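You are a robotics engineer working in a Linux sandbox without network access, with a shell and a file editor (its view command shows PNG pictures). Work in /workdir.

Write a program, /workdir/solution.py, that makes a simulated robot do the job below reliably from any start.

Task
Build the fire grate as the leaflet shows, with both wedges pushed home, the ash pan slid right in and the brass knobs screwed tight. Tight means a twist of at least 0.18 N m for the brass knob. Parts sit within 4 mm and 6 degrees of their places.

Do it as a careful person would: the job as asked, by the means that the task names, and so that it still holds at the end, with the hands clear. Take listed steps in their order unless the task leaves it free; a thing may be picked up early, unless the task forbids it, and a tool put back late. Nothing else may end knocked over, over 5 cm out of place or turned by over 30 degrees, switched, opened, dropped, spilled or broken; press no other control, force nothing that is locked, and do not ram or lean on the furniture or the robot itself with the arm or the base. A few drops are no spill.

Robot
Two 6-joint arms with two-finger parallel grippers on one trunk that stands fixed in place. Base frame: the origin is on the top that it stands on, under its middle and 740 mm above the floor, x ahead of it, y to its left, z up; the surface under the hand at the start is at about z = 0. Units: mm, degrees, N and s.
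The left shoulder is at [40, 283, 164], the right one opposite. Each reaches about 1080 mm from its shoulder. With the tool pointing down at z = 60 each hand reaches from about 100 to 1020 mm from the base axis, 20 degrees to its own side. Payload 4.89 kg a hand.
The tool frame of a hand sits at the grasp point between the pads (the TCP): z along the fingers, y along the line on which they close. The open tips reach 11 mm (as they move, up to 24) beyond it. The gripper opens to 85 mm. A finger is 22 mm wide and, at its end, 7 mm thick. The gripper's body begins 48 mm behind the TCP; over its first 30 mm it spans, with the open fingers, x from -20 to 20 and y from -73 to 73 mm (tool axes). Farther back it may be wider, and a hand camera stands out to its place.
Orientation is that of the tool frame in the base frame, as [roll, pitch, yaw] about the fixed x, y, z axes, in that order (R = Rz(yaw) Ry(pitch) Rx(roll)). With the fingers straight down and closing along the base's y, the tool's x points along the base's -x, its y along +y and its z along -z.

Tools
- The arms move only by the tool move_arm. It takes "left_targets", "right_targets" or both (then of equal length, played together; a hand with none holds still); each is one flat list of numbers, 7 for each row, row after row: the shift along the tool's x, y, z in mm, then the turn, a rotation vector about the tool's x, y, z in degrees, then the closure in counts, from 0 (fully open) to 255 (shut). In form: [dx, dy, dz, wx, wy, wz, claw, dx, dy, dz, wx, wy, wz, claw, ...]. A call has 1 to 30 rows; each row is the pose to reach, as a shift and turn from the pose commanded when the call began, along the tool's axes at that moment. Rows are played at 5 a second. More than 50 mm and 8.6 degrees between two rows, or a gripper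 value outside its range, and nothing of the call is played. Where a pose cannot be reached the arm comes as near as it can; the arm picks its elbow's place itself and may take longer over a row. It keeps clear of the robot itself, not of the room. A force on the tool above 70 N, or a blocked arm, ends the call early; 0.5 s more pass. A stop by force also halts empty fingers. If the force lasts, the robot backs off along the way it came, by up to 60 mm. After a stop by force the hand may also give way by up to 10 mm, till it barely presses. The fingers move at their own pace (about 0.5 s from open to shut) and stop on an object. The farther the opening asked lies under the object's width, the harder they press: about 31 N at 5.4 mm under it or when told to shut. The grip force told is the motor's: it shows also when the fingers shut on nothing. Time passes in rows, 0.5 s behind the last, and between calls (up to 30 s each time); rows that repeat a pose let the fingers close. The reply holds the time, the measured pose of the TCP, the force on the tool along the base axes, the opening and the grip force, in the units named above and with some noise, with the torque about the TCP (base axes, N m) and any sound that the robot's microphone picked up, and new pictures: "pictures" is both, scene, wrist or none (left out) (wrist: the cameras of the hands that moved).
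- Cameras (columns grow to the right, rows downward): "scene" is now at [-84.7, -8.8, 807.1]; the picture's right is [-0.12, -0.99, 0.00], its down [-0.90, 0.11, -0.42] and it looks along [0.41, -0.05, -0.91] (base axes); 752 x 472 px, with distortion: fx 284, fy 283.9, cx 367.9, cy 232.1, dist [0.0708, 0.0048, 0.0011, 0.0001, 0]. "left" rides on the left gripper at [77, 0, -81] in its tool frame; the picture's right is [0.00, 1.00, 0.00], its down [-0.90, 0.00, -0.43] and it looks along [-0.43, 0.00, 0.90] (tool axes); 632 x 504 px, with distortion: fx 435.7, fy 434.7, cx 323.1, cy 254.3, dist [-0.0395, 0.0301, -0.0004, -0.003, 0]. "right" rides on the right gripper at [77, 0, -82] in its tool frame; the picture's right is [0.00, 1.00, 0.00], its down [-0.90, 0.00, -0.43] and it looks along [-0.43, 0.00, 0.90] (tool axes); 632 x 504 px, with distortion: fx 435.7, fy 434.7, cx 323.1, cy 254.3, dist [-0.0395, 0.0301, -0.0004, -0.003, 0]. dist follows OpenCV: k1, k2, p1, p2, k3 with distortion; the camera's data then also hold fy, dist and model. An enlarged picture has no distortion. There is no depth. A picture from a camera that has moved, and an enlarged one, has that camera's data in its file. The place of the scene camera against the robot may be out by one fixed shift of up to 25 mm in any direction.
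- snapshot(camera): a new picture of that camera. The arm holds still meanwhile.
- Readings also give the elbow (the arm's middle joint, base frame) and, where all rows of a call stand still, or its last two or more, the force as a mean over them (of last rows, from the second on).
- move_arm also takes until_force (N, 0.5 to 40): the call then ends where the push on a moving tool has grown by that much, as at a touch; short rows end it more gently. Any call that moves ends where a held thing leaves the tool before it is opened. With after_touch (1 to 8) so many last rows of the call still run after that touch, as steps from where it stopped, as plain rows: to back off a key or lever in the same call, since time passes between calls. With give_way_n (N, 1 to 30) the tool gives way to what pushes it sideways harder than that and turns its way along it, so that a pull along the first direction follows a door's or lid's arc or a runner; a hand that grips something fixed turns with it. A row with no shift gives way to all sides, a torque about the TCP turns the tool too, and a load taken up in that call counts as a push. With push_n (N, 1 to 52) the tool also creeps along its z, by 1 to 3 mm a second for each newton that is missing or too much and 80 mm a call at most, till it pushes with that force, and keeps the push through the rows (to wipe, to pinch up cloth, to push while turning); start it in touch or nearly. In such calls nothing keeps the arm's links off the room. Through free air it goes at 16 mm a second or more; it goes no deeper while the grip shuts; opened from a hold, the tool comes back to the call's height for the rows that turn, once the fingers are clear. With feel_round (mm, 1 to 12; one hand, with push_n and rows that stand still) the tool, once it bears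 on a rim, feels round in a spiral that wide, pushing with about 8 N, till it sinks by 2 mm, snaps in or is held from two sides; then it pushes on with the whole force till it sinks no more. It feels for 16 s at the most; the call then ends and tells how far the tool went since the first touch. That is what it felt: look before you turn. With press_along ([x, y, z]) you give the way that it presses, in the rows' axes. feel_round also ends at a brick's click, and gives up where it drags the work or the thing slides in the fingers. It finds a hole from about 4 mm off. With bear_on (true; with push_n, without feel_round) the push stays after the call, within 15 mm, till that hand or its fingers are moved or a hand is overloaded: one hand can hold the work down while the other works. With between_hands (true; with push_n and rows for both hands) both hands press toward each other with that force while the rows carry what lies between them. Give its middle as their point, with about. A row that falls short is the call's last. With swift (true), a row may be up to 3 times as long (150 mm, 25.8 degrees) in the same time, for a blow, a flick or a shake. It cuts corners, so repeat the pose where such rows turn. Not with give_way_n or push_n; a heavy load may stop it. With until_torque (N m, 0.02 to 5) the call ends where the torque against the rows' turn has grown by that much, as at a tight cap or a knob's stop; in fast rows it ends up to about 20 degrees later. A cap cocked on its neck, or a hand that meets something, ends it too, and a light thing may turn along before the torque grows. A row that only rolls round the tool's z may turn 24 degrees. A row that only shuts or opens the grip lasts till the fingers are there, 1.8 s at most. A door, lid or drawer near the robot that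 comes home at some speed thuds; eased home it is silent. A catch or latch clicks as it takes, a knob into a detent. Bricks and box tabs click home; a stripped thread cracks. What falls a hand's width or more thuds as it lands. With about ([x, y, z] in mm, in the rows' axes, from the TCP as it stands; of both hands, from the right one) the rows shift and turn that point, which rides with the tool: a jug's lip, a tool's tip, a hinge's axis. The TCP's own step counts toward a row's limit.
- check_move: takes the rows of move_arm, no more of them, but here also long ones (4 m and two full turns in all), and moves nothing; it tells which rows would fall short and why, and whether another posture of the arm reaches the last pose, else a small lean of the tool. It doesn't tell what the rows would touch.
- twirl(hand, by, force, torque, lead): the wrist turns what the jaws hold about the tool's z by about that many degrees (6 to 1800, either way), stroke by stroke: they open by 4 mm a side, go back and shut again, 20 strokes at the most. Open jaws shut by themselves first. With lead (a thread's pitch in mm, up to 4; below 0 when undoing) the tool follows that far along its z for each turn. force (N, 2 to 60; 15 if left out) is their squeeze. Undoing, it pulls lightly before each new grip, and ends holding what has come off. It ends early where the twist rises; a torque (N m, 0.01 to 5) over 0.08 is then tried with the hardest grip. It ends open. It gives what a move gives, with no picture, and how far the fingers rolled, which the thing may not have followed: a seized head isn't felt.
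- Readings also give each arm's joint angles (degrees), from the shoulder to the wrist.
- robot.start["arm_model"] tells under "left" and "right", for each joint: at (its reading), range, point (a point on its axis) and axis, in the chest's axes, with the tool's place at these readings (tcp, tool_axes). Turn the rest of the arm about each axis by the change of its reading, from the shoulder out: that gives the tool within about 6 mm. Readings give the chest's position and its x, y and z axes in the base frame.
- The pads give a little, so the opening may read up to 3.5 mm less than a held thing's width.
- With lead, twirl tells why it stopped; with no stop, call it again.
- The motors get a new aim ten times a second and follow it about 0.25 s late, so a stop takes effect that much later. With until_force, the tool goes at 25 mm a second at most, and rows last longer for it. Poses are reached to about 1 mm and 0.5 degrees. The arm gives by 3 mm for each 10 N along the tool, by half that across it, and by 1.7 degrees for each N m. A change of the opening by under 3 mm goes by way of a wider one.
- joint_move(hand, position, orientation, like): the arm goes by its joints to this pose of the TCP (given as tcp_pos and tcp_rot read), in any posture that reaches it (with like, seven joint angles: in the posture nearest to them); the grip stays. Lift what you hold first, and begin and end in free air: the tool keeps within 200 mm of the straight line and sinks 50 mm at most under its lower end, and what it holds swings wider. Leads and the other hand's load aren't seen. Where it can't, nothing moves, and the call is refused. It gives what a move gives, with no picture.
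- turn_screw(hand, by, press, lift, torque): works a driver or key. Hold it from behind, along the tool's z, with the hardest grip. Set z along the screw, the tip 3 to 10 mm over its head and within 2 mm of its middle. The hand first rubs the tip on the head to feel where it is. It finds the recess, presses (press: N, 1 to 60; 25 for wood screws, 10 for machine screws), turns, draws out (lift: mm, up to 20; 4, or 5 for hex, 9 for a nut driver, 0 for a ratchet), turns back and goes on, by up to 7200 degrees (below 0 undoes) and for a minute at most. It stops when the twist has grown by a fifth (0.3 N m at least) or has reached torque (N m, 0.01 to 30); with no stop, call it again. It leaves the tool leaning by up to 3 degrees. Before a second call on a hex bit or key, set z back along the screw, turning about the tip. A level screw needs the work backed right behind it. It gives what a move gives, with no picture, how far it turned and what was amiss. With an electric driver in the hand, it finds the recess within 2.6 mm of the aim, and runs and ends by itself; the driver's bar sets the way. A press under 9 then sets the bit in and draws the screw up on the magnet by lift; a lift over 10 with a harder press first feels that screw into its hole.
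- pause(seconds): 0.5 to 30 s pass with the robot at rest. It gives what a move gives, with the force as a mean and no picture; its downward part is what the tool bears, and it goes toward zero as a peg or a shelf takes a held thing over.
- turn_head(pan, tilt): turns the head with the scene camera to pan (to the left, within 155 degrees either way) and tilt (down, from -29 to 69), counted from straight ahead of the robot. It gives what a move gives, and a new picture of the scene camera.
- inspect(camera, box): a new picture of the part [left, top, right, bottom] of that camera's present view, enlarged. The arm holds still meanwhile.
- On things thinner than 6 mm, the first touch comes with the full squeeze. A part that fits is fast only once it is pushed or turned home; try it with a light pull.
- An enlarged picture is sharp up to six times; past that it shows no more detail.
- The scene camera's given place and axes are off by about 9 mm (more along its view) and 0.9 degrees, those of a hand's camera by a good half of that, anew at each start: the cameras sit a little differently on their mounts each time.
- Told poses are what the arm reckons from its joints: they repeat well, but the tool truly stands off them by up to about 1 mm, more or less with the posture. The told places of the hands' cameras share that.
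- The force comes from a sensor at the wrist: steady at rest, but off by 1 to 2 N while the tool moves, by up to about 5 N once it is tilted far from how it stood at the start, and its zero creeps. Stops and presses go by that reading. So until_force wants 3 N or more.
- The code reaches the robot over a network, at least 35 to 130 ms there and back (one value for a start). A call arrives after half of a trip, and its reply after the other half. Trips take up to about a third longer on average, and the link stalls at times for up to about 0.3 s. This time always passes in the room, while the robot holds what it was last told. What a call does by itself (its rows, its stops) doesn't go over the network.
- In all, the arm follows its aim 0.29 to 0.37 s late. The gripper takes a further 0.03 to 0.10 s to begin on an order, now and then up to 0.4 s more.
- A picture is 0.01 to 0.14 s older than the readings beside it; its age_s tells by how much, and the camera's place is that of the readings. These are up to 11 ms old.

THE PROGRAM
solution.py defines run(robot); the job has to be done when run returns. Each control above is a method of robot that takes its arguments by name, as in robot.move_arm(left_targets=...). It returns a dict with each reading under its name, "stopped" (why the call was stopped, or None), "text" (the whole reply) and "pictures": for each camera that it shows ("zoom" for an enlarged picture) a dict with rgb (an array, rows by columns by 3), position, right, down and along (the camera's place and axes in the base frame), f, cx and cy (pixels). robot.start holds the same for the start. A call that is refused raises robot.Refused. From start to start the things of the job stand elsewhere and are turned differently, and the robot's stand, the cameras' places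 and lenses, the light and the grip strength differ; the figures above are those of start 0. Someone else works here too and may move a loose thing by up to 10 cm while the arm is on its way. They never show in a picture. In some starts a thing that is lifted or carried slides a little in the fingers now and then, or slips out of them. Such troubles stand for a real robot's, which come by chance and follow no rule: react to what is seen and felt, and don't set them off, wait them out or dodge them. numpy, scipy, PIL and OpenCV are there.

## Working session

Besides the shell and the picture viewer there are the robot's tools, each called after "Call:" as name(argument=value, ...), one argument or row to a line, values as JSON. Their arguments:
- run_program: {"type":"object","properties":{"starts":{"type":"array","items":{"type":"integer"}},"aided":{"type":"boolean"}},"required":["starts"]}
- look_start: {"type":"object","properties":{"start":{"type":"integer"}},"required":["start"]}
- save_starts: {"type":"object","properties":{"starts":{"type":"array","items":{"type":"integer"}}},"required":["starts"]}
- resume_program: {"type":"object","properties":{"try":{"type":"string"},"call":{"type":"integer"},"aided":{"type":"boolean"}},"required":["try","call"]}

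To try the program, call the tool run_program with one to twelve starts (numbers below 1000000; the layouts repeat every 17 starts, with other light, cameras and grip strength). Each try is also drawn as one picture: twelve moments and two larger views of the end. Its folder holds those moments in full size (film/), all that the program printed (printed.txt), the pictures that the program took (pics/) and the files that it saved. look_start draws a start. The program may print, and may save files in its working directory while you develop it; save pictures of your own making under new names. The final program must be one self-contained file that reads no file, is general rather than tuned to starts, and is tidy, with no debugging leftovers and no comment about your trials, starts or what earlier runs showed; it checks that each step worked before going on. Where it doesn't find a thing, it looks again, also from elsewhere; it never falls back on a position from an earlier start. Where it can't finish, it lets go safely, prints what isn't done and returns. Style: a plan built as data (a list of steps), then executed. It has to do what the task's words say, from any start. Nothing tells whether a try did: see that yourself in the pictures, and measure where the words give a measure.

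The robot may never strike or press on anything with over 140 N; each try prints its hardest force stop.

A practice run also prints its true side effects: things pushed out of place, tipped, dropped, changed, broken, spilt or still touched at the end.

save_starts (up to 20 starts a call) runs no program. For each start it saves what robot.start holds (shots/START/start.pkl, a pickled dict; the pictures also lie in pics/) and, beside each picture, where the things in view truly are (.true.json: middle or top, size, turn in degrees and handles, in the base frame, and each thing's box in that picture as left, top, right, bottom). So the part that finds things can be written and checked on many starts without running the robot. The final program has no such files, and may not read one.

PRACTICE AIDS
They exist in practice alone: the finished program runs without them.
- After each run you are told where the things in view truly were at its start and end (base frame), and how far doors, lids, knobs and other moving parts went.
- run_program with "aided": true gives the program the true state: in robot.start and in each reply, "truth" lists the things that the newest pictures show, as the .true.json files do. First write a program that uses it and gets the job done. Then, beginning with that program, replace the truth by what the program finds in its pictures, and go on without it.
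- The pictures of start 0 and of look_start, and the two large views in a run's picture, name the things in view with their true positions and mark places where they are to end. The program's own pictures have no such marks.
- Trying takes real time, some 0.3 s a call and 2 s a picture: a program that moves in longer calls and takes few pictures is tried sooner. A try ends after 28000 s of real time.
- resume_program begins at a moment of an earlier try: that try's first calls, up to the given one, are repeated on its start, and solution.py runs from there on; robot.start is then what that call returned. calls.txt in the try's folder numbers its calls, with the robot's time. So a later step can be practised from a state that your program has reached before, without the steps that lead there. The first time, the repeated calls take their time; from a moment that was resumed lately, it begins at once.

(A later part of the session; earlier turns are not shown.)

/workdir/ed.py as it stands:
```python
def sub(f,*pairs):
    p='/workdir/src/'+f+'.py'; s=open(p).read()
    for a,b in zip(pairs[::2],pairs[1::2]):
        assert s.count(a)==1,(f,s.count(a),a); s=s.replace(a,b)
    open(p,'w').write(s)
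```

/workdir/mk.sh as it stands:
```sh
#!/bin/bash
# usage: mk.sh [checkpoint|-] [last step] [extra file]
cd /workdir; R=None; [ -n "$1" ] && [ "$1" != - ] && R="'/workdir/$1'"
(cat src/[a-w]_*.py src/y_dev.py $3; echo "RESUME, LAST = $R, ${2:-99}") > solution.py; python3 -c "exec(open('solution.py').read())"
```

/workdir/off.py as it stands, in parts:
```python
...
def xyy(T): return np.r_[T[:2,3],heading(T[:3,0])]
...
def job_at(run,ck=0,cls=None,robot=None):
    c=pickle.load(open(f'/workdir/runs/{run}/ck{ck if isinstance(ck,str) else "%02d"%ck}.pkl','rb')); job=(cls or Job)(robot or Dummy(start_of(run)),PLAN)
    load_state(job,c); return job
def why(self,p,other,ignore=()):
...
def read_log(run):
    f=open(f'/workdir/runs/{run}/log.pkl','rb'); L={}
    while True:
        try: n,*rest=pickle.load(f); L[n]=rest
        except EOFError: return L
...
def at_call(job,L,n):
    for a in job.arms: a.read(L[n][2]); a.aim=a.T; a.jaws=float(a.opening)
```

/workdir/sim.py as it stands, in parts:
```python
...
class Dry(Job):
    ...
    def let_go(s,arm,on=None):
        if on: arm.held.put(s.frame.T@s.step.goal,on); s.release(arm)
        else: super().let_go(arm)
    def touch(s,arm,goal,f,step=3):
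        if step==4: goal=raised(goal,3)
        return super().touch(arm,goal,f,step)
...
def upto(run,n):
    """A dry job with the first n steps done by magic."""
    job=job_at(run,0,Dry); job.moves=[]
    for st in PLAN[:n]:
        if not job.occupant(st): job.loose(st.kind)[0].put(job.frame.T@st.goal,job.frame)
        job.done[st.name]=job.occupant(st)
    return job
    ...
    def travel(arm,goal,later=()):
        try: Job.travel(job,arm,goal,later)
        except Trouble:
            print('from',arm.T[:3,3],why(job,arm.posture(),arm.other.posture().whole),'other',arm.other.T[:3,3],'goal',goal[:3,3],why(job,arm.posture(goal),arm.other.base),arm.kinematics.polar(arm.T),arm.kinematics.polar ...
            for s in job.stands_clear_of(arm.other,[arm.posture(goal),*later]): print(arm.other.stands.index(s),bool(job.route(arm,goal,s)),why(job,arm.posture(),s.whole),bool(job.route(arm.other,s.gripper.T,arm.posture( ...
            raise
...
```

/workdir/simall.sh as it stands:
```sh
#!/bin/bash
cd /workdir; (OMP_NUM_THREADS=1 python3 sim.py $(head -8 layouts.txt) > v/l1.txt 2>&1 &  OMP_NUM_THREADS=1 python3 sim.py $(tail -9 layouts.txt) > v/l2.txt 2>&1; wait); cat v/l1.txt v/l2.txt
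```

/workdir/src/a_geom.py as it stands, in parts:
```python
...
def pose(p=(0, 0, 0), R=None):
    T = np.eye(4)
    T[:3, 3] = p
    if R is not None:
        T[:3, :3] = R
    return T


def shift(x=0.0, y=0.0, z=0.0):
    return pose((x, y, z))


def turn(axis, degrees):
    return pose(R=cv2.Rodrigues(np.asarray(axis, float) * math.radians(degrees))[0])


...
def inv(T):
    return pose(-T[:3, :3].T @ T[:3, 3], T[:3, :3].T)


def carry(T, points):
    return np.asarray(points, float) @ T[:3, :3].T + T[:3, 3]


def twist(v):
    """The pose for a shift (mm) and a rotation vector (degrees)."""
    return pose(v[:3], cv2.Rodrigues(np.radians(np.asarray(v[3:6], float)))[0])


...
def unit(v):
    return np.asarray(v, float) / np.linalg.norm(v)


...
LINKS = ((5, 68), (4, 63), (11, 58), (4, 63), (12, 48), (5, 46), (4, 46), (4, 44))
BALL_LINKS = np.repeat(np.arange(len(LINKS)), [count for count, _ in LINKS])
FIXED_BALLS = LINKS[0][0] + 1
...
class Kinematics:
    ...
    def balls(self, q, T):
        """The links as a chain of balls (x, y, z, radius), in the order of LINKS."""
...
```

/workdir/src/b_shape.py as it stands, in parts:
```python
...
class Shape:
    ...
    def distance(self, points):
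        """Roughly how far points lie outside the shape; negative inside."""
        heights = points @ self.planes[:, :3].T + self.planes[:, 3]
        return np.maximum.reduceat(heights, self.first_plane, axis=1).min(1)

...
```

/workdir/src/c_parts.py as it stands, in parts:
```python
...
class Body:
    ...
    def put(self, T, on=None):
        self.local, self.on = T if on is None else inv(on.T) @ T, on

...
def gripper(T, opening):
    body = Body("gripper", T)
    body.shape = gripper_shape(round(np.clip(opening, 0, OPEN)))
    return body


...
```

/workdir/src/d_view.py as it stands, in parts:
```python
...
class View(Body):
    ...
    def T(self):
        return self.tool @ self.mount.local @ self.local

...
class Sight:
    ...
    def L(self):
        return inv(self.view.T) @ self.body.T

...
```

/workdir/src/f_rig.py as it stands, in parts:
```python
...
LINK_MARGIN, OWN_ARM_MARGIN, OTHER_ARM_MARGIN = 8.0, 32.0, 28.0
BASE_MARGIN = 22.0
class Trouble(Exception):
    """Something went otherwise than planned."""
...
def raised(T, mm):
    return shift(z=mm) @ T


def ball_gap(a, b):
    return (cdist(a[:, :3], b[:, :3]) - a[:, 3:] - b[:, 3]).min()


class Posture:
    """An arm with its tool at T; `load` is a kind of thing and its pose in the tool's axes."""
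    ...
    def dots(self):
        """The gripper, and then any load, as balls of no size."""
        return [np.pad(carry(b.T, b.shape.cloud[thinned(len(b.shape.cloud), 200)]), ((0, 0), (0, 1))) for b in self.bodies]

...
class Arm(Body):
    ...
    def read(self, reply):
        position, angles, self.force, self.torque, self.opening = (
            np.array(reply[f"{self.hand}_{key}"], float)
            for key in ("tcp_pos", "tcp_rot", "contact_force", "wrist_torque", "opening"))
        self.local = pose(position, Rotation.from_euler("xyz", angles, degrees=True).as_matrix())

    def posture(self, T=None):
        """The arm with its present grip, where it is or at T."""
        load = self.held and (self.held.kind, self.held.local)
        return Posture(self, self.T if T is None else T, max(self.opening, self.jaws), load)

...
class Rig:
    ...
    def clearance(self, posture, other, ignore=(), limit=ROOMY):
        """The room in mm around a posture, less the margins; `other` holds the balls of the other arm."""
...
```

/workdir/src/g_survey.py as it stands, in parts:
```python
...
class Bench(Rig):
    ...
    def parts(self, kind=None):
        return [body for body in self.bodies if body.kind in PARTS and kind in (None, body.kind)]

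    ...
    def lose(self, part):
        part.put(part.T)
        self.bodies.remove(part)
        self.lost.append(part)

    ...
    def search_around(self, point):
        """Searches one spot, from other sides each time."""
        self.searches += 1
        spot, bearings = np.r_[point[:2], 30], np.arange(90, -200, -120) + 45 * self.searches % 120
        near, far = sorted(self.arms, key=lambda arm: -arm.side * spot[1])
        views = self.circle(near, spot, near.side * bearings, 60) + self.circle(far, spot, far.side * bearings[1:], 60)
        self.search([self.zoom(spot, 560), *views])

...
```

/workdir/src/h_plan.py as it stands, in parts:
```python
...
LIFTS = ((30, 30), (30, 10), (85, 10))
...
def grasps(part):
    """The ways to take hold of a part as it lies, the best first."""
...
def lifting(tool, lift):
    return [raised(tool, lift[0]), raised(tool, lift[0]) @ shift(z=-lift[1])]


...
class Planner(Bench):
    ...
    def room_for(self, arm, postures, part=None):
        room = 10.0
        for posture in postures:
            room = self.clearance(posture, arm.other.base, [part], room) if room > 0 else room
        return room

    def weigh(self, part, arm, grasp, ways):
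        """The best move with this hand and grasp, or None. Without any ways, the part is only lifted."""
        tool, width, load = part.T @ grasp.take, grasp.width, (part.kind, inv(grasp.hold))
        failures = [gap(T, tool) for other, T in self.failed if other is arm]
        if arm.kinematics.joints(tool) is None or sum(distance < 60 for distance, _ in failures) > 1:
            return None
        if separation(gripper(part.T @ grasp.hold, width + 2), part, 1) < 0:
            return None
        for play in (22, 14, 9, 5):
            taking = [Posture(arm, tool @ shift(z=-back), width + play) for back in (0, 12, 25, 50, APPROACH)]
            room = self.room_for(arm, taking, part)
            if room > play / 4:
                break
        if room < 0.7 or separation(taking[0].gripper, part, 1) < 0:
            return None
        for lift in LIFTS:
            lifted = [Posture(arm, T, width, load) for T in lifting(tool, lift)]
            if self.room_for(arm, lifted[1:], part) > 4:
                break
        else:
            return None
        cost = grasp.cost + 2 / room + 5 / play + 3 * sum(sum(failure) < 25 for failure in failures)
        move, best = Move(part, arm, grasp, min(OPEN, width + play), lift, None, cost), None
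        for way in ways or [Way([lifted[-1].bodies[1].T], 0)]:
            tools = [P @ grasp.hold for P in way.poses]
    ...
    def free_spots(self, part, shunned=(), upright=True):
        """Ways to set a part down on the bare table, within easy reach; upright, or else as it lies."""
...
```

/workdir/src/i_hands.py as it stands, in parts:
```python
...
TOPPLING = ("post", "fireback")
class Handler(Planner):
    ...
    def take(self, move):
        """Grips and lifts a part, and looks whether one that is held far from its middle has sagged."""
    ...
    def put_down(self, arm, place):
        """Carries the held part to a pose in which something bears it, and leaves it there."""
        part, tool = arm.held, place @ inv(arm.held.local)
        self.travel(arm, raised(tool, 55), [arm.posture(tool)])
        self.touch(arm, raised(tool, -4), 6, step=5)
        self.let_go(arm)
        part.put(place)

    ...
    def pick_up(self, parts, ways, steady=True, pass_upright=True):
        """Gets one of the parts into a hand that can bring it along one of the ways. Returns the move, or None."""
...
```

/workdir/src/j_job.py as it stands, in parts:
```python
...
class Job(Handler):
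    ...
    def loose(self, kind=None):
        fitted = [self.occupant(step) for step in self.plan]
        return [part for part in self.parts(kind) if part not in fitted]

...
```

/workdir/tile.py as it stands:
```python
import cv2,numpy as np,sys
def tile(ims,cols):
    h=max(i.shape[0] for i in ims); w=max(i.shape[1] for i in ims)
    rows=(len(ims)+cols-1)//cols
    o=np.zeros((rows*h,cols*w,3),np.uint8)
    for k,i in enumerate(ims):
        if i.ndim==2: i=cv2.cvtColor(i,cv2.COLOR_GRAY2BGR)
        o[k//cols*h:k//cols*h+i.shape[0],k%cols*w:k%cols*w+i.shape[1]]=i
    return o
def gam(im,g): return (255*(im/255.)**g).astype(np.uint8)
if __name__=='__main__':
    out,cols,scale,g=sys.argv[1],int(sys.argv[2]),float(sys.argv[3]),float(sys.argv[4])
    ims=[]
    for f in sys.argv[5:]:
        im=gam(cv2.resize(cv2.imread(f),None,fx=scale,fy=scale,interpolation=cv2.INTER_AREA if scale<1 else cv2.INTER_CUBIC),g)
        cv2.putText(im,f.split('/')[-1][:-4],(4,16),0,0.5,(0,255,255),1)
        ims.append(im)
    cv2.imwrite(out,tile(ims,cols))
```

```bash
cd /workdir; cp -r src old/src_ctx7a; cat ed.py; cat > t66.py <<'E'
from ed import sub
sub('f_rig',
"LINK_MARGIN, OWN_ARM_MARGIN, OTHER_ARM_MARGIN = 8.0, 32.0, 28.0\nBASE_MARGIN = 22.0",
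"LINK_MARGIN, THING_MARGIN, BASE_MARGIN, OWN_ARM_MARGIN, OTHER_ARM_MARGIN = 8.0, 16.0, 22.0, 32.0, 28.0",
"        moving = balls[BALL_LINKS > 0]\n",
"        moving, inner = balls[BALL_LINKS > 0], balls[BALL_LINKS < 3]\n",
"                   ball_gap(np.r_[posture.dots[0], balls[BALL_LINKS > 4]], balls[BALL_LINKS < 3]) - OWN_ARM_MARGIN,\n",
"                   ball_gap(dots, inner[FOOT_BALLS:]) - OWN_ARM_MARGIN,\n                   ball_gap(np.r_[posture.dots[0], balls[BALL_LINKS > 4]], inner) - OWN_ARM_MARGIN,\n",
"(distance - near[:, 3]).min() - LINK_MARGIN)", "(distance - near[:, 3]).min() - THING_MARGIN)")
sub('a_geom',"FIXED_BALLS = LINKS[0][0] + 1","FOOT_BALLS, FIXED_BALLS = 2, LINKS[0][0] + 1")
sub('h_plan',"LIFTS = ((30, 30), (30, 10), (85, 10))","LIFTS = ((30, 30), (30, 10), (85, 10), (18, 10), (8, 5))",
"            if self.room_for(arm, lifted[1:], part) > 4:\n",
"            if min(self.clearance(lifted[0], arm.other.base, self.bodies), self.room_for(arm, lifted[1:], part)) > 4:\n")
sub('i_hands',
'''    def put_down(self, arm, place):
        """Carries the held part to a pose in which something bears it, and leaves it there."""
        part, tool = arm.held, place @ inv(arm.held.local)
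        self.travel(arm, raised(tool, 55), [arm.posture(tool)])
        self.touch(arm, raised(tool, -4), 6, step=5)
        self.let_go(arm)
        part.put(place)
''','''    def put_down(self, arm, places):
        """Leaves the held part in the first of these resting poses where the hand has room. False if there is none."""
        part = arm.held
        for place in places:
            tool = place @ inv(part.local)
            down, above = Posture(arm, tool, arm.opening + 6), raised(tool, 55)
            if min(self.room_for(arm, [down, arm.posture(above)]), down.gripper.lowest + 3) > 0:
                self.travel(arm, above, [arm.posture(tool)])
                self.touch(arm, raised(tool, -4), 6, step=5)
                self.let_go(arm)
                part.put(place)
                return True
        return False
''',
'''        move = part.kind not in TOPPLING and self.pick_up([part], self.free_spots(part, shunned), steady=False)
        if not move and part.T[2, 2] < 0.9:
            move = self.pick_up([part], self.free_spots(part, shunned, upright=False), steady=False)
        if move:
            self.put_down(move.arm, move.way.poses[-1])
            self.search_around(part.middle)
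        return bool(move)
''','''        for upright in [True] * (part.kind not in TOPPLING) + [False] * bool(part.T[2, 2] < 0.9):
            ways = self.free_spots(part, shunned, upright)
            move = self.pick_up([part], ways, steady=False)
            if move:
                if not self.put_down(move.arm, [way.poses[-1] for way in (move.way, *ways)]):
                    raise Trouble(f"there is no room to put the {part.kind} down")
                self.search_around(part.middle)
                return True
        return False
''',
'''            for place in places:
                down = Posture(arm, place @ inv(part.local), arm.opening + 6)
                above = arm.posture(raised(down.gripper.T, 55))
                if min(self.room_for(arm, [down, above]), down.gripper.lowest + 3) > 0:
                    return self.put_down(arm, place)
''','''            if self.put_down(arm, places):
                return
''',
'''            arm.held = None
            return self.lose(part)
''','''            arm.held = None
            self.lose(part)
            return
''')
E
python t66.py; grep -n put_down sim.py stress*.py src/x*.py; cat sim.py; cp v/l1.txt v/l1_old.txt; cp v/l2.txt v/l2_old.txt; cat v/l1_old.txt v/l2_old.txt
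```

```text
def sub(f,*pairs):
    p='/workdir/src/'+f+'.py'; s=open(p).read()
    for a,b in zip(pairs[::2],pairs[1::2]):
        assert s.count(a)==1,(f,s.count(a),a); s=s.replace(a,b)
    open(p,'w').write(s)
src/x11.py:26:            if move: self.take(move); self.put_down(move.arm, move.way.poses[-1]); self.search_around(pan.middle); print('DEV pan put @', self.robot.n)
"""Kinematic dry run of the planner: python3 sim.py [-v] run..."""
from off import *
import traceback
VERB='-v' in sys.argv
class Dry(Job):
    rows=0; calls=0
    def note(s,*a): pass
    say=dump=refit_part=search_around=note
    def tell(s,m):
        s.moves.append('%s%s%.0f'%(m.part.kind[:2],m.arm.hand[0].upper(),m.cost))
        if VERB: Rig.tell(s,m)
    def call(s,name,**kw): return dict(stopped='tight',text='torque asked for')
    def play(s,arm,poses,**o):
        s.rows+=len(poses); s.calls+=1; arm.local=arm.aim=poses[-1]
        arm.opening=np.array(float(arm.jaws or getattr(arm,'width',0))); return dict(stopped=None,text='')
    def grip(s,m):
        m.arm.width=m.grasp.width; super().grip(m)
    def release(s,arm): super().release(arm); arm.width=0
    def snap(s,*a): return None
    zoom=measure_grip=check_grip=close_views=snap
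    def lean_of_posts(s,*a): return np.eye(4)
    def line_up(s,*a):
        import io,contextlib
        with contextlib.redirect_stdout(io.StringIO()): return super().line_up(*a)
    def watch(s,*a): super().watch(*a); s.moves[-1]+='' if s.watcher else '!'
    def let_go(s,arm,on=None):
        if on: arm.held.put(s.frame.T@s.step.goal,on); s.release(arm)
        else: super().let_go(arm)
    def touch(s,arm,goal,f,step=3):
        if step==4: goal=raised(goal,3)
        return super().touch(arm,goal,f,step)
    def measure_seat(s,arm,step,part): return np.array([WEDGE_BITE,0,0])
def go(run,job=None,first=0,last=99):
    job=job or job_at(run,0,Dry); job.moves=[]; t=time.time()
    for st in PLAN[first:last]:
        job.step=st
        try: job.perform(st)
        except Exception as e:
            job.moves.append('FAIL %s @%s'%(e,'/'.join(f.name for f in traceback.extract_tb(e.__traceback__)[3:]))); break
    print(run,'%.0fs rows %d'%(time.time()-t,job.rows),*job.moves,flush=True); return job
if __name__=='__main__':
    for run in sys.argv[1:]:
        if run!='-v': go(run)
def upto(run,n):
    """A dry job with the first n steps done by magic."""
    job=job_at(run,0,Dry); job.moves=[]
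    for st in PLAN[:n]:
        if not job.occupant(st): job.loose(st.kind)[0].put(job.frame.T@st.goal,job.frame)
        job.done[st.name]=job.occupant(st)
    return job
def spy(job):
    def travel(arm,goal,later=()):
        try: Job.travel(job,arm,goal,later)
        except Trouble:
            print('from',arm.T[:3,3],why(job,arm.posture(),arm.other.posture().whole),'other',arm.other.T[:3,3],'goal',goal[:3,3],why(job,arm.posture(goal),arm.other.base),arm.kinematics.polar(arm.T),arm.kinematics.polar(goal))
            for s in job.stands_clear_of(arm.other,[arm.posture(goal),*later]): print(arm.other.stands.index(s),bool(job.route(arm,goal,s)),why(job,arm.posture(),s.whole),bool(job.route(arm.other,s.gripper.T,arm.posture())))
            raise
    job.travel=travel; return job
   move wedge [ 356. -237.    7.] right at [30.  20.6  5.3] z [-0. -1.  0.] open 32.7 cost 1.7
   move wedge [ 356. -237.   67.] left at [-6.8  0.  27. ] z [ 0.3  0.  -1. ] open 35.4 cost 2.3
reach fails left [515.1 269.3 331.7] mast0:30 [575.  230.  239.5] wall:-19
wedge 1009 4 [ 349. -259.] up [0. 1. 0.] 1s rows 67 weR2 weL2 FAIL the wedge cannot be passed to the other hand @fetch/pick_up/hand_over
   move knob [ 407. -129.    0.] left at [ 0.   0.  32.3] z [ 0.  0. -1.] open 50 cost 1.4
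   move wedge [ 434. -114.    7.] right at [23.1 25.7  5.3] z [ 0.3 -0.9  0.3] open 15.7 cost 13.6
   move wedge [ 441. -124.   63.] left at [-11.3   0.   25.1] z [ 0.5  0.  -0.9] open 35.4 cost 3.0
reach fails left [514.9 270.  331.9] mast0:30 [512.6 378.  248.9] wall:-24
wedge 1016 9 [ 415. -103.] up [0. 1. 0.] 13s rows 143 knL1 weR14 weL3 FAIL the wedge cannot be passed to the other hand @fetch/pick_up/hand_over
plain rail 70 3 [ 188. -435.] 2s rows 213 plR8 plR2
knob 71 5 [ 326. -132.] 1s rows 129 knR1
knob 72 10 [ 530. -110.] 1s rows 108 knL1
twisted rail 73 12 [ 144. -121.] 1s rows 136 twR2
bar 74 4 [146. 112.] 2s rows 129 baL3
plain rail 75 14 [ 302. -211.] 1s rows 138 plR2
pan 76 0 [598. 373.] 1s rows 176 paL1
bar 77 6 [413. 382.] 1s rows 128 baL2
plain rail 78 8 [ 117. -310.] 1s rows 165 plR9
bar 79 13 [184.  28.] 3s rows 126 baL3
knob 80 7 [ 527. -216.] 1s rows 114 knR1
bar 81 9 [438. 466.] 1s rows 108 baL2
plain rail 82 11 [ 303. -425.] 1s rows 142 plR3
twisted rail 83 15 [ 309. -268.] 0s rows 130 twR1
plain rail 84 16 [ 122. -184.] 1s rows 157 plR4
plain rail 85 1 [ 272. -378.] 1s rows 166 plR4
knob 86 2 [ 493. -129.] 1s rows 129 knR1
plain rail 87 3 [ 214. -429.] 3s rows 229 plR10 plR2
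pan 88 5 [537. 306.] 1s rows 182 paL1
twisted rail 89 10 [ 165. -259.] 2s rows 212 twR3 twR2
plain rail 90 12 [ 221. -348.] 1s rows 159 plR5
twisted rail 91 4 [ 263. -433.] 6s rows 150 twL5
wedge 92 14 [ 365. -153.] 1s rows 164 weR1
knob 93 0 [ 336. -251.] 1s rows 130 knR1
bar 94 6 [250. 397.] 1s rows 146 baL3
wedge 95 8 [ 313. -223.] 1s rows 171 weR1
twisted rail 96 13 [ 126. -304.] 6s rows 214 twR7 twR1
bar 97 7 [174. 126.] 2s rows 110 baL2
wedge 98 9 [ 395. -262.] 2s rows 165 weR2
knob 99 11 [ 364. -332.] 1s rows 134 knR1
twisted rail 100 15 [ 310. -306.] 0s rows 128 twR2
keeper 101 16 [ 296. -357.] 2s rows 141 keR4
wedge 102 1 [ 238. -268.] 4s rows 230 weR5 weR1
pan 103 2 [525. 482.] 1s rows 154 paL1
plain rail 104 3 [ 176. -427.] 3s rows 245 plR10 plR2
keeper 105 5 [ 281. -332.] 3s rows 141 keR7
pan 106 10 [613. 473.] 1s rows 0 FAIL no hand can bring the pan to its place @fetch
bar 107 12 [195. 390.] 3s rows 113 baL10
bar 108 4 [ 49. 254.] 10s rows 145 baL11
pan 109 14 [510. 366.] 1s rows 145 paL1
pan 110 0 [487. 309.] 1s rows 179 paL1
pan 111 6 [594. 513.] 5s rows 264 knL1 paL1
bar 112 8 [356. 258.] 0s rows 112 baL1
keeper 113 13 [ 347. -348.] 1s rows 136 keR3
bar 114 7 [184. 105.] 2s rows 109 baL3
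plain rail 115 9 [ 166. -182.] 1s rows 137 plR3
keeper 116 11 [ 377. -443.] 1s rows 143 keR3
bar 117 15 [172. 123.] 1s rows 119 baL2
wedge 118 16 [ 431. -212.] 2s rows 191 weR2
wedge 119 1 [ 307. -312.] 1s rows 163 weR1
keeper 120 2 [ 495. -440.] 1s rows 136 keR2
keeper 121 3 [ 275. -295.] 1s rows 132 keR4
twisted rail 122 5 [ 178. -195.] 1s rows 140 twR4
bar 123 10 [376. 549.] 1s rows 112 baL2
knob 124 12 [ 396. -313.] 4s rows 129 knR2
wedge 125 4 [ 321. -380.] 1s rows 128 weR3
keeper 126 14 [ 517. -470.] 1s rows 140 keR2
pan 127 0 [593. 385.] 1s rows 183 paL1
plain rail 128 6 [ 116. -240.] 2s rows 127 plR5
pan 129 8 [575. 461.] 1s rows 0 FAIL no hand can bring the pan to its place @fetch
plain rail 130 13 [ 321. -227.] 1s rows 132 plR2
wedge 131 7 [ 372. -355.] 0s rows 147 weR1
twisted rail 132 9 [ 264. -181.] 1s rows 124 twR1
pan 133 11 [462. 256.] 0s rows 146 paL1
twisted rail 134 15 [ 145. -294.] 3s rows 233 twR5 twR1
pan 135 16 [552. 470.] 1s rows 171 paL1
knob 136 1 [ 473. -147.] 1s rows 114 knR1
pan 137 2 [502. 491.] 1s rows 155 paL1
plain rail 138 3 [ 218. -444.] 1s rows 147 plR7
wedge 139 5 [ 255. -168.] 1s rows 151 weR6
```

```bash
cd /workdir; sed -i 's/self.put_down(move.arm, move.way.poses\[-1\])/self.put_down(move.arm, [move.way.poses[-1]])/' src/x11.py; timeout 575 ./simall.sh || cat v/l1.txt v/l2.txt
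```

```text
017_start0 44s rows 2882 baL2 baL2 baL2 baL2 baL3 baL5 baL6 keR4 weR3 weR1 weR3 weL1 fiR1 paL1 poR1 poR1 plR3 twL7 knR1 knR1 knR1 knL1
019_start18 70s rows 2346 baL3 baL3 baL3 baL3 baL3 baR3 baL6 keR4 weR1 weL1 weR1 weR1 fiR1 paL1 poR2 poR1 plR5 FAIL no hand can bring the twisted rail to its place @lower/fetch
019_start19 39s rows 2989 baL2 baL2 baL2 baL3 baL4 baL4 baL5 keR2 weR1 weL1 weR2 weR1 fiR1 paL1 poR2 poR1 plL4 twR4 twR2 knL1 knL1 knR1 knL1
015_start3 34s rows 2312 baL2 baL2 baL1 baR2 baL2 baL2 baL6 keR4 weR1 weL1 weR2 weR1 fiR1 paL1 poR1 poR1 plR8 FAIL no hand can bring the twisted rail to its place @lower/fetch
019_start21 79s rows 3044 baR2 baL2 baL2 baL2 baL2 baL10 baL10 keR4 weR1 weR2 weR4 weR3 weL1 fiR1 paL2 poR1 poR1 plL5 twL12 twL2 knR1 knR1 knR1 knR1
019_start22 50s rows 2971 baL2 baL2 baL1 baL2 baL3 baL3 baL3 keR4 weR2 weL1 weR3 weR1 fiR1 paL1 poR2 poR1 plR4 twR15 twR2 knL1 knL1 knR1 knR1
017_start6 53s rows 3139 baL2 baL2 baL2 baL2 baL3 baL8 baL9 keR2 weL2 weL2 weL5 weL1 fiR2 knL1 paL1 poR2 poR1 plL12 plR2 twR9 twR2 knR2 knR3 knL1 knL1
019_start7 114s rows 2951 baL3 baL3 baL5 baL5 baL2 baR6 baR6 keR4 weR1 weL1 weR1 weR1 fiR1 paL1 poR1 poR1 plR7 twR4 twR2 knR1 knL1 knR1 knR1
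019_start25 64s rows 3037 baL2 baL2 baL1 baL2 baL3 baL3 baL5 keR2 weL1 weL1 weR2 weR1 fiR1 paL1 poR2 poR1 plR10 plR2 twR1 knL2 knL1 knR1 knL1
019_start9 45s rows 3002 baL2 baL2 baL2 baL2 baL3 baL4 baL8 keR2 weR1 weL1 weR2 weR1 fiR1 twR4 paL1 poR2 poR1 plR4 twR1 knR2 knL1 knR3 knR1
019_start27 67s rows 2829 baL2 baL2 baL2 baL2 baL3 baL5 baL6 keR4 weR3 weL1 weR2 weR1 fiR1 paL1 poR2 poR1 plR2 twR3 knL1 knL1 knL1 knL1
019_start11 51s rows 3117 baL2 baL2 baL1 baL2 baR3 baR5 baR7 keR4 weR3 weL1 weR3 weR3 weR1 fiR1 paL1 poR1 poR1 plL4 twR6 twL4 knR1 knL1 knR1 knR1
019_start29 39s rows 2807 baL2 baL2 baL2 baL2 baL3 baL2 baL4 keR2 weR3 weL1 weR4 weR1 fiR1 paL1 poR2 poR1 plR3 twR4 knL2 knL1 knR1 knR1
017_start13 43s rows 2992 baL2 baL2 baL2 baL2 baL2 baL2 baR7 keR2 weL1 weR1 weR8 weL1 fiR2 paL1 poR1 poR1 plR3 twL6 knR1 knL1 knR2 knL1 knL1
015_start14 52s rows 2902 baL2 baL2 baL1 baL2 baL3 baL3 baL3 keR2 weR2 weL1 weR4 weR2 weR1 fiR1 paL1 poR1 poR1 plR3 twR2 knL1 knL1 knR1 knL1
019_start15 53s rows 2811 baL2 baL2 baR2 baL3 baL3 baL4 baL4 keR2 weR1 weL1 weL1 weR1 fiR1 paL1 poR2 poR1 plR4 twL4 knL1 knL1 knR1 knL1
019_start16 45s rows 2897 baL2 baL2 baL1 baL2 baL2 baL2 baL2 keR4 weR1 weL1 weR1 weR1 fiR1 paL1 poR2 poR1 plR7 twL5 knL1 knL1 knR1 knL1
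```

```bash
cd /workdir; cat > t67.py <<'E'
from sim import *
def why2(self,p,other,ignore=()):
    s=why(self,p,other,ignore)
    if p.q is None: return s
    return s+' load%.0f'%(ball_gap(np.vstack(p.dots),p.balls[BALL_LINKS<3][2:])-32)
for run in ('019_start18','015_start3','019_start22','019_start21'):
    job=upto(run,18); part=job.loose('twisted rail')[0]; print(run,xyy(part.T))
    k=0
    for g in grasps(part):
        for a in job.arms:
            tool=part.T@g.take
            P=[Posture(a,tool@shift(z=-b),g.width+9) for b in (0,75)]
            if min(job.clearance(p,a.other.base,[part]) for p in P)>-8 and k<8:
                k+=1
                print(a.hand,g.hold[:3,3],g.take[:3,2],round(g.cost,1),[why(job,p,a.other.base,[part]) for p in P],[why2(job,Posture(a,T,g.width,(part.kind,inv(g.hold))),a.other.base,[part]) for T in [tool]+[lifting(tool,l)[1] for l in LIFTS]])
E
python t67.py
```

```text
019_start18 [ 105.4 -226.1   73.2]
left [ 0.   0.  26.1] [ 0.  0. -1.] 0.4 ['other:25', 'other:25'] ['other:-39 load374', 'other:-39 load368', 'other:-39 load370', 'other:-39 load364', 'other:-38 load371', 'other:-39 load373']
left [-15.    0.   26.1] [ 0.  0. -1.] 1.6 ['other:10', 'other:10'] ['other:-39 load378', 'other:-39 load371', 'other:-39 load373', 'other:-39 load367', 'other:-38 load375', 'other:-39 load376']
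left [15.   0.  26.1] [ 0.  0. -1.] 1.6 ['other:-6', 'other:-6'] ['other:-39 load395', 'other:-39 load390', 'other:-39 load392', 'other:-39 load388', 'other:-38 load392', 'other:-39 load394']
left [15.   0.  26.1] [ 0.  0. -1.] 1.6 ['mast0:30', 'mast0:30'] ['other:-39 load370', 'other:-39 load364', 'other:-39 load366', 'other:-39 load361', 'other:-38 load367', 'other:-39 load369']
left [ 4.5  0.  28.3] [-0.5  0.  -0.9] 2.3 ['link-mast0:28', 'mast0:30'] ['other:-39 load373', 'other:-24 load367', 'other:-34 load372', 'other:-34 load373', 'other:-33 load372', 'other:-37 load372']
right [ 4.5  0.  28.3] [-0.5  0.  -0.9] 2.3 ['mast0:30', 'mast0:30'] ['wrist:-9 load6', 'wrist:6 load-14', 'wrist:-4 load-15', 'wrist:-4 load-28', 'wrist:-3 load-9', 'wrist:-7 load-1']
left [ 4.5  0.  28.3] [-0.5  0.  -0.9] 2.3 ['link-mast0:28', 'mast0:30'] ['other:-39 load359', 'other:-24 load350', 'other:-34 load356', 'other:-34 load356', 'other:-33 load356', 'other:-37 load357']
right [ 4.5  0.  28.3] [-0.5  0.  -0.9] 2.3 ['mast0:30', 'mast0:30'] ['wrist:-9 load6', 'wrist:6 load-14', 'wrist:-4 load-15', 'wrist:-4 load-28', 'wrist:-3 load-9', 'wrist:-7 load-1']
015_start3 [  76.3 -219.9   85.3]
left [ 0.   0.  26.1] [ 0.  0. -1.] 0.4 ['other:28', 'other:27'] ['other:-38 load363', 'other:-38 load356', 'other:-38 load358', 'other:-38 load352', 'other:-37 load360', 'other:-38 load361']
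left [-15.    0.   26.1] [ 0.  0. -1.] 1.6 ['other:13', 'other:12'] ['other:-38 load368', 'other:-38 load360', 'other:-38 load363', 'other:-38 load357', 'other:-37 load364', 'other:-38 load366']
left [15.   0.  26.1] [ 0.  0. -1.] 1.6 ['other:-3', 'other:-4'] ['other:-38 load390', 'other:-38 load385', 'other:-38 load387', 'other:-38 load383', 'other:-37 load388', 'other:-38 load389']
left [15.   0.  26.1] [ 0.  0. -1.] 1.6 ['mast0:30', 'mast0:30'] ['other:-38 load357', 'other:-38 load351', 'other:-38 load353', 'other:-38 load348', 'other:-37 load354', 'other:-38 load355']
right [ 4.5  0.  28.3] [-0.5  0.  -0.9] 2.3 ['mast0:30', 'mast0:30'] ['wrist:-8 load6', 'wrist:7 load-13', 'wrist:-3 load-15', 'wrist:-3 load-27', 'wrist:-2 load-8', 'wrist:-5 load-1']
right [ 4.5  0.  28.3] [-0.5  0.  -0.9] 2.3 ['mast0:29', 'mast0:13'] ['wrist:-8 load6', 'wrist:7 load-13', 'wrist:-3 load-15', 'wrist:-3 load-27', 'wrist:-2 load-8', 'wrist:-5 load-1']
left [-30.    0.   26.1] [ 0.  0. -1.] 2.8 ['other:-2', 'other:-3'] ['other:-38 load372', 'other:-38 load364', 'other:-38 load367', 'other:-38 load359', 'other:-37 load368', 'other:-38 load370']
left [30.   0.  26.1] [ 0.  0. -1.] 2.8 ['other:12', 'other:11'] ['other:-38 load383', 'other:-38 load380', 'other:-38 load381', 'other:-38 load378', 'other:-37 load381', 'other:-38 load382']
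019_start22 [ 144.1 -263.3   88.4]
left [ 0.   0.  26.1] [ 0.  0. -1.] 0.4 ['other:0', 'other:6'] ['other:-29 load376', 'other:-28 load368', 'other:-29 load370', 'other:-29 load363', 'other:-28 load372', 'other:-29 load374']
left [15.   0.  26.1] [ 0.  0. -1.] 1.6 ['other:13', 'other:19'] ['other:-29 load374', 'other:-28 load366', 'other:-29 load368', 'other:-29 load361', 'other:-28 load370', 'other:-29 load372']
left [ 4.5  0.  28.3] [-0.5  0.  -0.9] 2.3 ['other:14', 'mast0:30'] ['other:-29 load393', 'other:-21 load387', 'other:-27 load391', 'other:-27 load392', 'other:-25 load391', 'other:-28 load392']
right [ 4.5  0.  28.3] [-0.5  0.  -0.9] 2.3 ['joint2:29', 'mast0:30'] ['wrist:1 load13', 'wrist:9 load-12', 'wrist:3 load-10', 'wrist:3 load-21', 'wrist:5 load-3', 'wrist:2 load5']
left [ 4.5  0.  28.3] [-0.5  0.  -0.9] 2.3 ['link-mast0:21', 'mast0:30'] ['other:-29 load373', 'other:-21 load365', 'other:-27 load370', 'other:-27 load370', 'other:-25 load370', 'other:-28 load372']
right [ 4.5  0.  28.3] [-0.5  0.  -0.9] 2.3 ['joint2:29', 'mast0:30'] ['wrist:1 load13', 'wrist:9 load-12', 'wrist:3 load-10', 'wrist:3 load-21', 'wrist:5 load-3', 'wrist:2 load5']
left [30.   0.  26.1] [ 0.  0. -1.] 2.8 ['other:27', 'mast0:30'] ['other:-29 load370', 'other:-28 load363', 'other:-29 load365', 'other:-29 load359', 'other:-28 load366', 'other:-29 load368']
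right [11.3  0.  26.7] [-0.7  0.  -0.7] 3.3 ['wrist:27', 'link-mast0:27'] ['wrist:1 load13', 'wrist:12 load-7', 'wrist:4 load-8', 'wrist:4 load-20', 'wrist:6 load-2', 'wrist:3 load6']
019_start21 [ 185.1 -382.4   95. ]
left [95.   0.  26.1] [ 0.  0. -1.] 5.2 ['other:-5', 'other:-5'] ['other:-5 load406', 'other:-5 load398', 'other:-5 load401', 'other:-2 load393', 'other:-5 load402', 'other:-5 load404']
left [95.   0.  26.1] [ 0.  0. -1.] 5.2 ['other:-0', 'other:-0'] ['other:-0 load377', 'other:1 load367', 'other:-0 load370', 'other:0 load361', 'other:1 load372', 'other:-0 load375']
left [78.9  0.  28.2] [-0.3  0.  -1. ] 5.7 ['other:-4', 'other:6'] ['other:-4 load418', 'other:-0 load414', 'other:-3 load416', 'other:5 load412', 'other:-2 load417', 'other:-3 load417']
left [78.9  0.  28.2] [-0.3  0.  -1. ] 5.7 ['other:1', 'other:18'] ['other:1 load394', 'other:9 load389', 'other:3 load391', 'other:4 load387', 'other:3 load392', 'other:3 load393']
right [41.3  0.  26.7] [-0.7  0.  -0.7] 5.7 ['joint2:2', 'link-post6:9'] ['joint2:2 load15', 'wrist:9 load28', 'wrist:7 load18', 'wrist:7 load15', 'link-post6:5 load18', 'link-post6:2 load17']
right [41.3  0.  26.7] [-0.7  0.  -0.7] 5.7 ['joint2:2', 'link-post6:9'] ['joint2:2 load15', 'link-post6:14 load28', 'link-post6:9 load19', 'own:14 load14', 'link-post6:5 load19', 'link-post6:2 load17']
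left [78.5  0.  28.3] [-0.5  0.  -0.9] 6.2 ['link-post6:5', 'post6:12'] ['link-post6:5 load409', 'other:17 load408', 'other:10 load410', 'other:17 load412', 'other:9 load409', 'other:8 load409']
right [78.5  0.  28.3] [-0.5  0.  -0.9] 6.2 ['joint2:-3', 'post6:12'] ['joint2:-3 load25', 'post6:21 load27', 'link-post6:19 load28', 'own:25 load23', 'joint2:13 load27', 'joint2:4 load26']
```

```bash
cd /workdir; cat > t68.py <<'E'
exec(open('off.py').read())
import glob,re
rows=[]
for d in sorted(glob.glob('runs/01[579]_start*')+glob.glob('runs/02*_start*')):
    run=d.split('/')[1]
    try: L=read_log(run); job=job_at(run,0)
    except Exception as e: continue
    for n,(name,kw,r) in L.items():
        if kw.get('until_force')!=16 or n-1 not in L: continue
        at_call(job,L,n-1); a=job.arms['right_targets' in kw]
        part=min(job.parts(),key=lambda b:b.shape.distance(carry(inv(b.T)@a.T,[(0,0,20)]))[0])
        if part.shape.distance(carry(inv(part.T)@a.T,[(0,0,20)]))[0]>8: continue
        hold=inv(a.T)@part.T
        ms=[n]+[m for m in range(n+1,n+6) if m in L and a.hand+'_targets' in L[m][1]][:1]
        for m in ms:
            k=max(j for j in L if j<m and a.hand+'_tcp_pos' in L[j][2]); at_call(job,L,k); best=None
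            for row in np.reshape(L[m][1][a.hand+'_targets'],(-1,7)):
                p=Posture(a,a.T@twist(row[:6]),12,(part.kind,hold))
                if p.q is None: continue
                dd=p.dots[1]; B=p.balls[BALL_LINKS<3][2:]; D=cdist(dd[:,:3],B[:,:3])-B[:,3]; i,j=np.unravel_index(D.argmin(),D.shape)
                S=pose(a.kinematics.root)@a.kinematics.mirror@turn(Z,p.q[0])
                s=carry(np.linalg.inv(S),dd[i,:3]); u=carry(turn(Y,-p.q[1]),s)
                if best is None or D.min()<best[0]: best=(round(D.min(),1),run,m,'lift' if m==n else 'go',part.kind,BALL_LINKS[j+2],'sh',s.round(),'ua',u.round(),'LEANT' if 'leant' in L[m][2]['text'] else 'STOP' if L[m][2]['stopped'] else '')
            if best and best[0]<36: rows.append(best)
rows.sort(key=lambda r:r[0])
for r in rows: print(*r)
E
python t68.py
```

```text
15.3 020_start35 532 lift twisted rail 0 sh [  63.   35. -112.] ua [  41.   35. -122.] 
15.4 019_start21 194 lift bar 1 sh [ 24. 123. -70.] ua [ -6. 123. -73.] 
15.9 021_start55 192 lift bar 1 sh [ 25. 123. -70.] ua [ -4. 123. -74.] 
16.6 019_start18 661 lift twisted rail 0 sh [  62.   38. -114.] ua [  39.   38. -123.] 
16.9 019_start22 529 go twisted rail 0 sh [ 81. -24. -79.] ua [  51.  -24. -101.] 
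17.1 020_start37 456 lift twisted rail 0 sh [  66.   34. -112.] ua [  43.   34. -123.] 
17.6 021_start57 543 go plain rail 1 sh [ -3. 180. -78.] ua [ 10. 180. -77.] 
17.7 021_start56 607 go twisted rail 0 sh [ 82. -24. -78.] ua [  52.  -24. -101.] 
19.4 020_start37 190 lift bar 1 sh [ 41. 150. -71.] ua [ 10. 150. -81.] LEANT
20.1 019_start22 528 lift twisted rail 0 sh [ 81. -23. -96.] ua [  49.  -23. -116.] 
20.7 019_start7 853 go twisted rail 0 sh [ 85.  26. -76.] ua [  42.   26. -106.] 
20.7 021_start56 606 lift twisted rail 0 sh [ 81. -25. -97.] ua [  49.  -25. -116.] 
20.8 021_start59 651 go plain rail 0 sh [ 59. -65. -20.] ua [ 53. -65. -33.] 
21.0 020_start37 457 go twisted rail 0 sh [  74.   40. -100.] ua [  51.   40. -113.] 
21.7 020_start35 533 go twisted rail 0 sh [ 80.  39. -83.] ua [ 60.  39. -98.] 
22.4 019_start9 587 go plain rail 1 sh [84. 95. -2.] ua [ 74.  95. -40.] 
22.7 020_start35 190 lift bar 1 sh [ 40. 122. -71.] ua [  8. 122. -81.] LEANT
23.0 021_start52 220 lift bar 1 sh [ 40. 122. -71.] ua [  9. 122. -81.] LEANT
23.1 019_start18 662 go twisted rail 0 sh [ 80.  42. -83.] ua [ 60.  42. -98.] 
23.6 019_start18 130 go bar 1 sh [ 82. 115. -23.] ua [ 54. 115. -66.] 
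23.6 021_start52 127 go bar 1 sh [ 82. 115. -22.] ua [ 55. 115. -66.] 
23.8 019_start7 852 lift twisted rail 0 sh [ 85.  26. -93.] ua [  39.   26. -120.] 
24.4 020_start43 458 go plain rail 1 sh [86. 93.  4.] ua [ 79.  93. -35.] 
25.1 019_start21 195 go bar 1 sh [ 28. 138. -81.] ua [ -6. 138. -85.] 
25.4 020_start41 105 go bar 1 sh [ 81.  71. -23.] ua [ 53.  71. -66.] 
25.8 021_start55 193 go bar 1 sh [ 28. 138. -81.] ua [ -5. 138. -86.] 
26.0 019_start7 109 go bar 1 sh [ 82.  71. -23.] ua [ 54.  71. -66.] 
27.5 019_start25 1412 lift plain rail 0 sh [  63.  -64. -102.] ua [  46.  -64. -110.] 
27.6 019_start25 1413 go plain rail 1 sh [ 17. 220. -66.] ua [ -8. 220. -68.] 
27.8 020_start38 191 lift bar 1 sh [ 12. 120. -86.] ua [-22. 120. -84.] 
27.9 020_start41 491 go twisted rail 0 sh [ 93.  17. -57.] ua [ 75.  17. -80.] 
28.1 021_start59 648 lift plain rail 0 sh [  61.  -67. -102.] ua [  45.  -67. -110.] 
28.6 021_start59 551 lift plain rail 0 sh [  63.  -66. -102.] ua [  46.  -66. -110.] STOP
28.6 021_start59 578 lift plain rail 0 sh [  63.  -66. -102.] ua [  46.  -66. -110.] STOP
29.0 020_start34 151 go bar 1 sh [ 87. 120. -23.] ua [ 65. 120. -63.] 
29.0 020_start41 490 lift twisted rail 0 sh [  84.    9. -117.] ua [  65.    9. -129.] 
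29.1 021_start59 552 go plain rail 0 sh [  60.  -68. -104.] ua [  44.  -68. -111.] 
29.2 021_start51 144 go bar 1 sh [ 87. 121. -23.] ua [ 66. 121. -62.] 
29.8 021_start59 579 go plain rail 0 sh [  60.  -69. -105.] ua [  43.  -69. -113.] 
30.7 020_start35 144 go bar 1 sh [ 92. 150. -14.] ua [ 74. 150. -56.] 
31.4 020_start37 191 go bar 1 sh [ 51. 151. -79.] ua [ 14. 151. -93.] LEANT
31.5 019_start7 107 lift bar 0 sh [ 75.  60. -97.] ua [  18.   60. -121.] 
31.5 020_start41 103 lift bar 0 sh [ 74.  61. -97.] ua [  18.   61. -121.] 
31.9 020_start35 58 go bar 1 sh [ 90. 118. -24.] ua [ 68. 118. -64.] 
32.4 019_start18 152 go bar 1 sh [ 93. 149. -16.] ua [ 75. 149. -58.] STOP
32.5 021_start52 149 go bar 1 sh [ 94. 149. -14.] ua [ 76. 149. -56.] 
32.6 019_start15 169 lift bar 1 sh [ 59. 119. -71.] ua [ 38. 119. -84.] 
32.7 021_start66 161 lift bar 1 sh [ 59. 119. -71.] ua [ 38. 119. -84.] 
33.9 020_start35 191 go bar 1 sh [ 50. 122. -78.] ua [ 14. 122. -92.] 
34.1 020_start36 165 lift bar 0 sh [ 85. -53. -90.] ua [  67.  -53. -104.] 
34.1 021_start52 221 go bar 1 sh [ 50. 122. -79.] ua [ 14. 122. -92.] 
34.7 019_start15 1028 go plain rail 1 sh [ 71. 110. -63.] ua [ 38. 110. -88.] 
34.8 019_start19 169 lift bar 0 sh [ 86. -53. -90.] ua [  68.  -53. -104.] 
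35.3 021_start66 532 go plain rail 1 sh [ 77. 109. -57.] ua [ 47. 109. -84.] 
35.6 020_start38 192 go bar 1 sh [ 19. 122. -92.] ua [-20. 122. -92.] 
35.7 020_start36 166 go bar 0 sh [ 93. -46. -26.] ua [ 81. -46. -52.] 
```

```bash
cd /workdir; cat > t66.py <<'E'
from ed import sub
sub('f_rig',"inner[FOOT_BALLS:]","inner[FIXED_BALLS:]")
sub('a_geom',"FOOT_BALLS, FIXED_BALLS = 2, LINKS[0][0] + 1","FIXED_BALLS = LINKS[0][0] + 1")
sub('h_plan',"LIFTS = ((30, 30), (30, 10), (85, 10), (18, 10), (8, 5))","LIFTS = ((30, 30), (30, 10), (85, 10), (18, 10), (8, 5))\nBASE_ROOM = 116",
"            if min(self.clearance(lifted[0], arm.other.base, self.bodies), self.room_for(arm, lifted[1:], part)) > 4:\n",
"            if self.room_for(arm, lifted[1:], part) > 4:\n",
"        for lift in LIFTS:\n","        for lift in self.lifts(part, tool):\n",
"    return [raised(tool, lift[0]), raised(tool, lift[0]) @ shift(z=-lift[1])]","    return [pose(offset) @ tool for offset in lift]",
"    def weigh(self, part, arm, grasp, ways):\n",
'''    def lifts(self, part, tool):
        """Series of shifts that bring a part up; one that lies by an arm's base is first drawn out from there."""
        offsets = np.vstack([(carry(part.T, part.shape.cloud) - arm.kinematics.root) * (1, 1, 0) for arm in self.arms])
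        nearest = offsets[np.linalg.norm(offsets, axis=1).argmin()]
        out = BASE_ROOM * unit(nearest) - nearest
        sidelong = [(up * Z, up * Z + out, 45 * Z + out) for up in (12, 24) if out @ nearest > 0]
        return sidelong + [(up * Z, up * Z - back * tool[:3, 2]) for up, back in LIFTS]

    def weigh(self, part, arm, grasp, ways):
''')
E
python t66.py; grep -n "lifting\|LIFTS" src/x*.py stress*.py sim.py; timeout 575 ./simall.sh || cat v/l1.txt v/l2.txt
```

```text
017_start0 40s rows 2882 baL2 baL2 baL2 baL2 baL3 baL5 baL6 keR4 weR3 weR1 weR3 weL1 fiR1 paL1 poR1 poR1 plR3 twL7 knR1 knR1 knR1 knL1
019_start18 62s rows 3065 baL3 baL3 baL3 baL3 baL3 baR3 baL6 keR4 weR1 weL1 weR1 weR1 fiR1 paL1 poR2 poR1 plR5 twR4 twR2 knL1 knL1 knR1 knR1
019_start19 47s rows 2990 baL2 baL2 baL2 baL3 baL4 baL4 baL5 keR2 weR1 weL1 weR2 weR1 fiR1 paL1 poR2 poR1 plL4 twR4 twR2 knL1 knL1 knR1 knL1
015_start3 45s rows 3029 baL2 baL2 baL1 baR2 baL2 baL2 baL6 keR4 weR1 weL1 weR2 weR1 fiR1 paL1 poR1 poR1 plR8 twR6 twR1 knR1 knL1 knR1 knR1
019_start21 67s rows 3081 baR2 baL2 baL2 baL2 baL2 baL10 baR10 keR4 weR1 weR2 weR4 weR3 weL1 fiR1 paL2 poR1 poR1 plL5 twL12 twL2 knR1 knR1 knR1 knR1
019_start22 51s rows 2978 baL2 baL2 baL1 baL2 baL3 baL3 baL3 keR4 weR2 weL1 weR3 weR1 fiR1 paL1 poR2 poR1 plR4 twR3 twR2 knL1 knL1 knR1 knR1
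017_start6 59s rows 3138 baL2 baL2 baL2 baL2 baL3 baL8 baL9 keR2 weL2 weL2 weL5 weL1 fiR2 knL1 paL1 poR2 poR1 plL12 plR2 twR9 twR2 knR2 knR3 knL1 knL1
019_start7 134s rows 2974 baL3 baL3 baL5 baL5 baL2 baR6 baR6 keR4 weR1 weL1 weR1 weR1 fiR1 paL1 poR1 poR1 plR7 twR4 twR2 knR1 knL1 knR1 knR1
019_start25 74s rows 3043 baL2 baL2 baL1 baL2 baL3 baL3 baL5 keR2 weL1 weL1 weR2 weR1 fiR1 paL1 poR2 poR1 plR10 plR2 twR1 knL2 knL1 knR1 knL1
019_start9 40s rows 3002 baL2 baL2 baL2 baL2 baL3 baL4 baL8 keR2 weR1 weL1 weR2 weR1 fiR1 twR4 paL1 poR2 poR1 plR4 twR1 knR2 knL1 knR3 knR1
019_start27 68s rows 2829 baL2 baL2 baL2 baL2 baL3 baL5 baL6 keR4 weR3 weL1 weR2 weR1 fiR1 paL1 poR2 poR1 plR2 twR3 knL1 knL1 knL1 knL1
019_start11 56s rows 3107 baL2 baL2 baL1 baL2 baR3 baR5 baR7 keR4 weR3 weL1 weR3 weR3 weR1 fiR1 paL1 poR1 poR1 plL4 twR6 twL4 knR1 knL1 knR1 knR1
019_start29 41s rows 2806 baL2 baL2 baL2 baL2 baL3 baL2 baL4 keR2 weR3 weL1 weR4 weR1 fiR1 paL1 poR2 poR1 plR3 twR4 knL2 knL1 knR1 knR1
017_start13 46s rows 2992 baL2 baL2 baL2 baL2 baL2 baL2 baR7 keR2 weL1 weR1 weR8 weL1 fiR2 paL1 poR1 poR1 plR3 twL6 knR1 knL1 knR2 knL1 knL1
015_start14 58s rows 2902 baL2 baL2 baL1 baL2 baL3 baL3 baL3 keR2 weR2 weL1 weR4 weR2 weR1 fiR1 paL1 poR1 poR1 plR3 twR2 knL1 knL1 knR1 knL1
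019_start15 60s rows 2816 baL2 baL2 baR2 baL3 baL3 baL4 baL4 keR2 weR1 weL1 weL1 weR1 fiR1 paL1 poR2 poR1 plR4 twL4 knL1 knL1 knR1 knL1
019_start16 47s rows 2897 baL2 baL2 baL1 baL2 baL2 baL2 baL2 keR4 weR1 weL1 weR1 weR1 fiR1 paL1 poR2 poR1 plR7 twL5 knL1 knL1 knR1 knL1
```

```bash
cd /workdir; head -30 stress2.py; (OMP_NUM_THREADS=1 nice python3 stress2.py 0 140 > v/s2.txt 2>&1 &) ; ./mk.sh - 99; tail -3 solution.py
```

```text
"""python3 stress2.py seed n : dry runs after someone has moved the next part"""
from stress import *
def case2(seed):
    r=np.random.default_rng(seed); run=RUNS[seed%len(RUNS)]; i=r.choice([0,3,6,7,7,8,10,13,13,17,17,18,18,19,21])
    job=upto(run,i); parts=job.loose(PLAN[i].kind); p=parts[r.integers(len(parts))]
    for o in parts:
        if o is not p and PLAN[i].kind=='bar': o.kind='keeper'; o.shape=SHAPES['bar']
        elif o is not p: o.kind='keeper'
    c,T=p.middle,p.T
    for k in range(300):
        a=r.uniform(0,6.283); d=r.uniform(60,100) if k<200 else r.uniform(0,100)
        p.put(flat(c[0]+d*math.cos(a),c[1]+d*math.sin(a),r.uniform(-25,25))@shift(-c[0],-c[1])@T); C=carry(p.T,p.shape.cloud)
        if all(separation(p,b,3)>2.5 for b in job.bodies if b is not p) and np.all(np.abs(carry(inv(job.table.T),C)[:,:2])<(400,600)) and cdist(C[:,:2],[(60,420),(60,-420)]).min()>76: break
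    return job,i,'%s %d %s %s'%(p.kind,seed,run[9:],p.middle[:2].round())
if __name__=='__main__':
    A=[a for a in sys.argv[1:] if a!='-v']
    for seed in (range(int(A[0]),int(A[0])+int(A[1])) if A[0]!='s' else map(int,A[1:])):
        job,i,name=case2(seed); go(name,spy(job) if VERB else job,i,i+1)
    except Exception: print(traceback.format_exc())
    finally: print((' ' * 100 + '\n') * 40)
RESUME, LAST = None, 99
```

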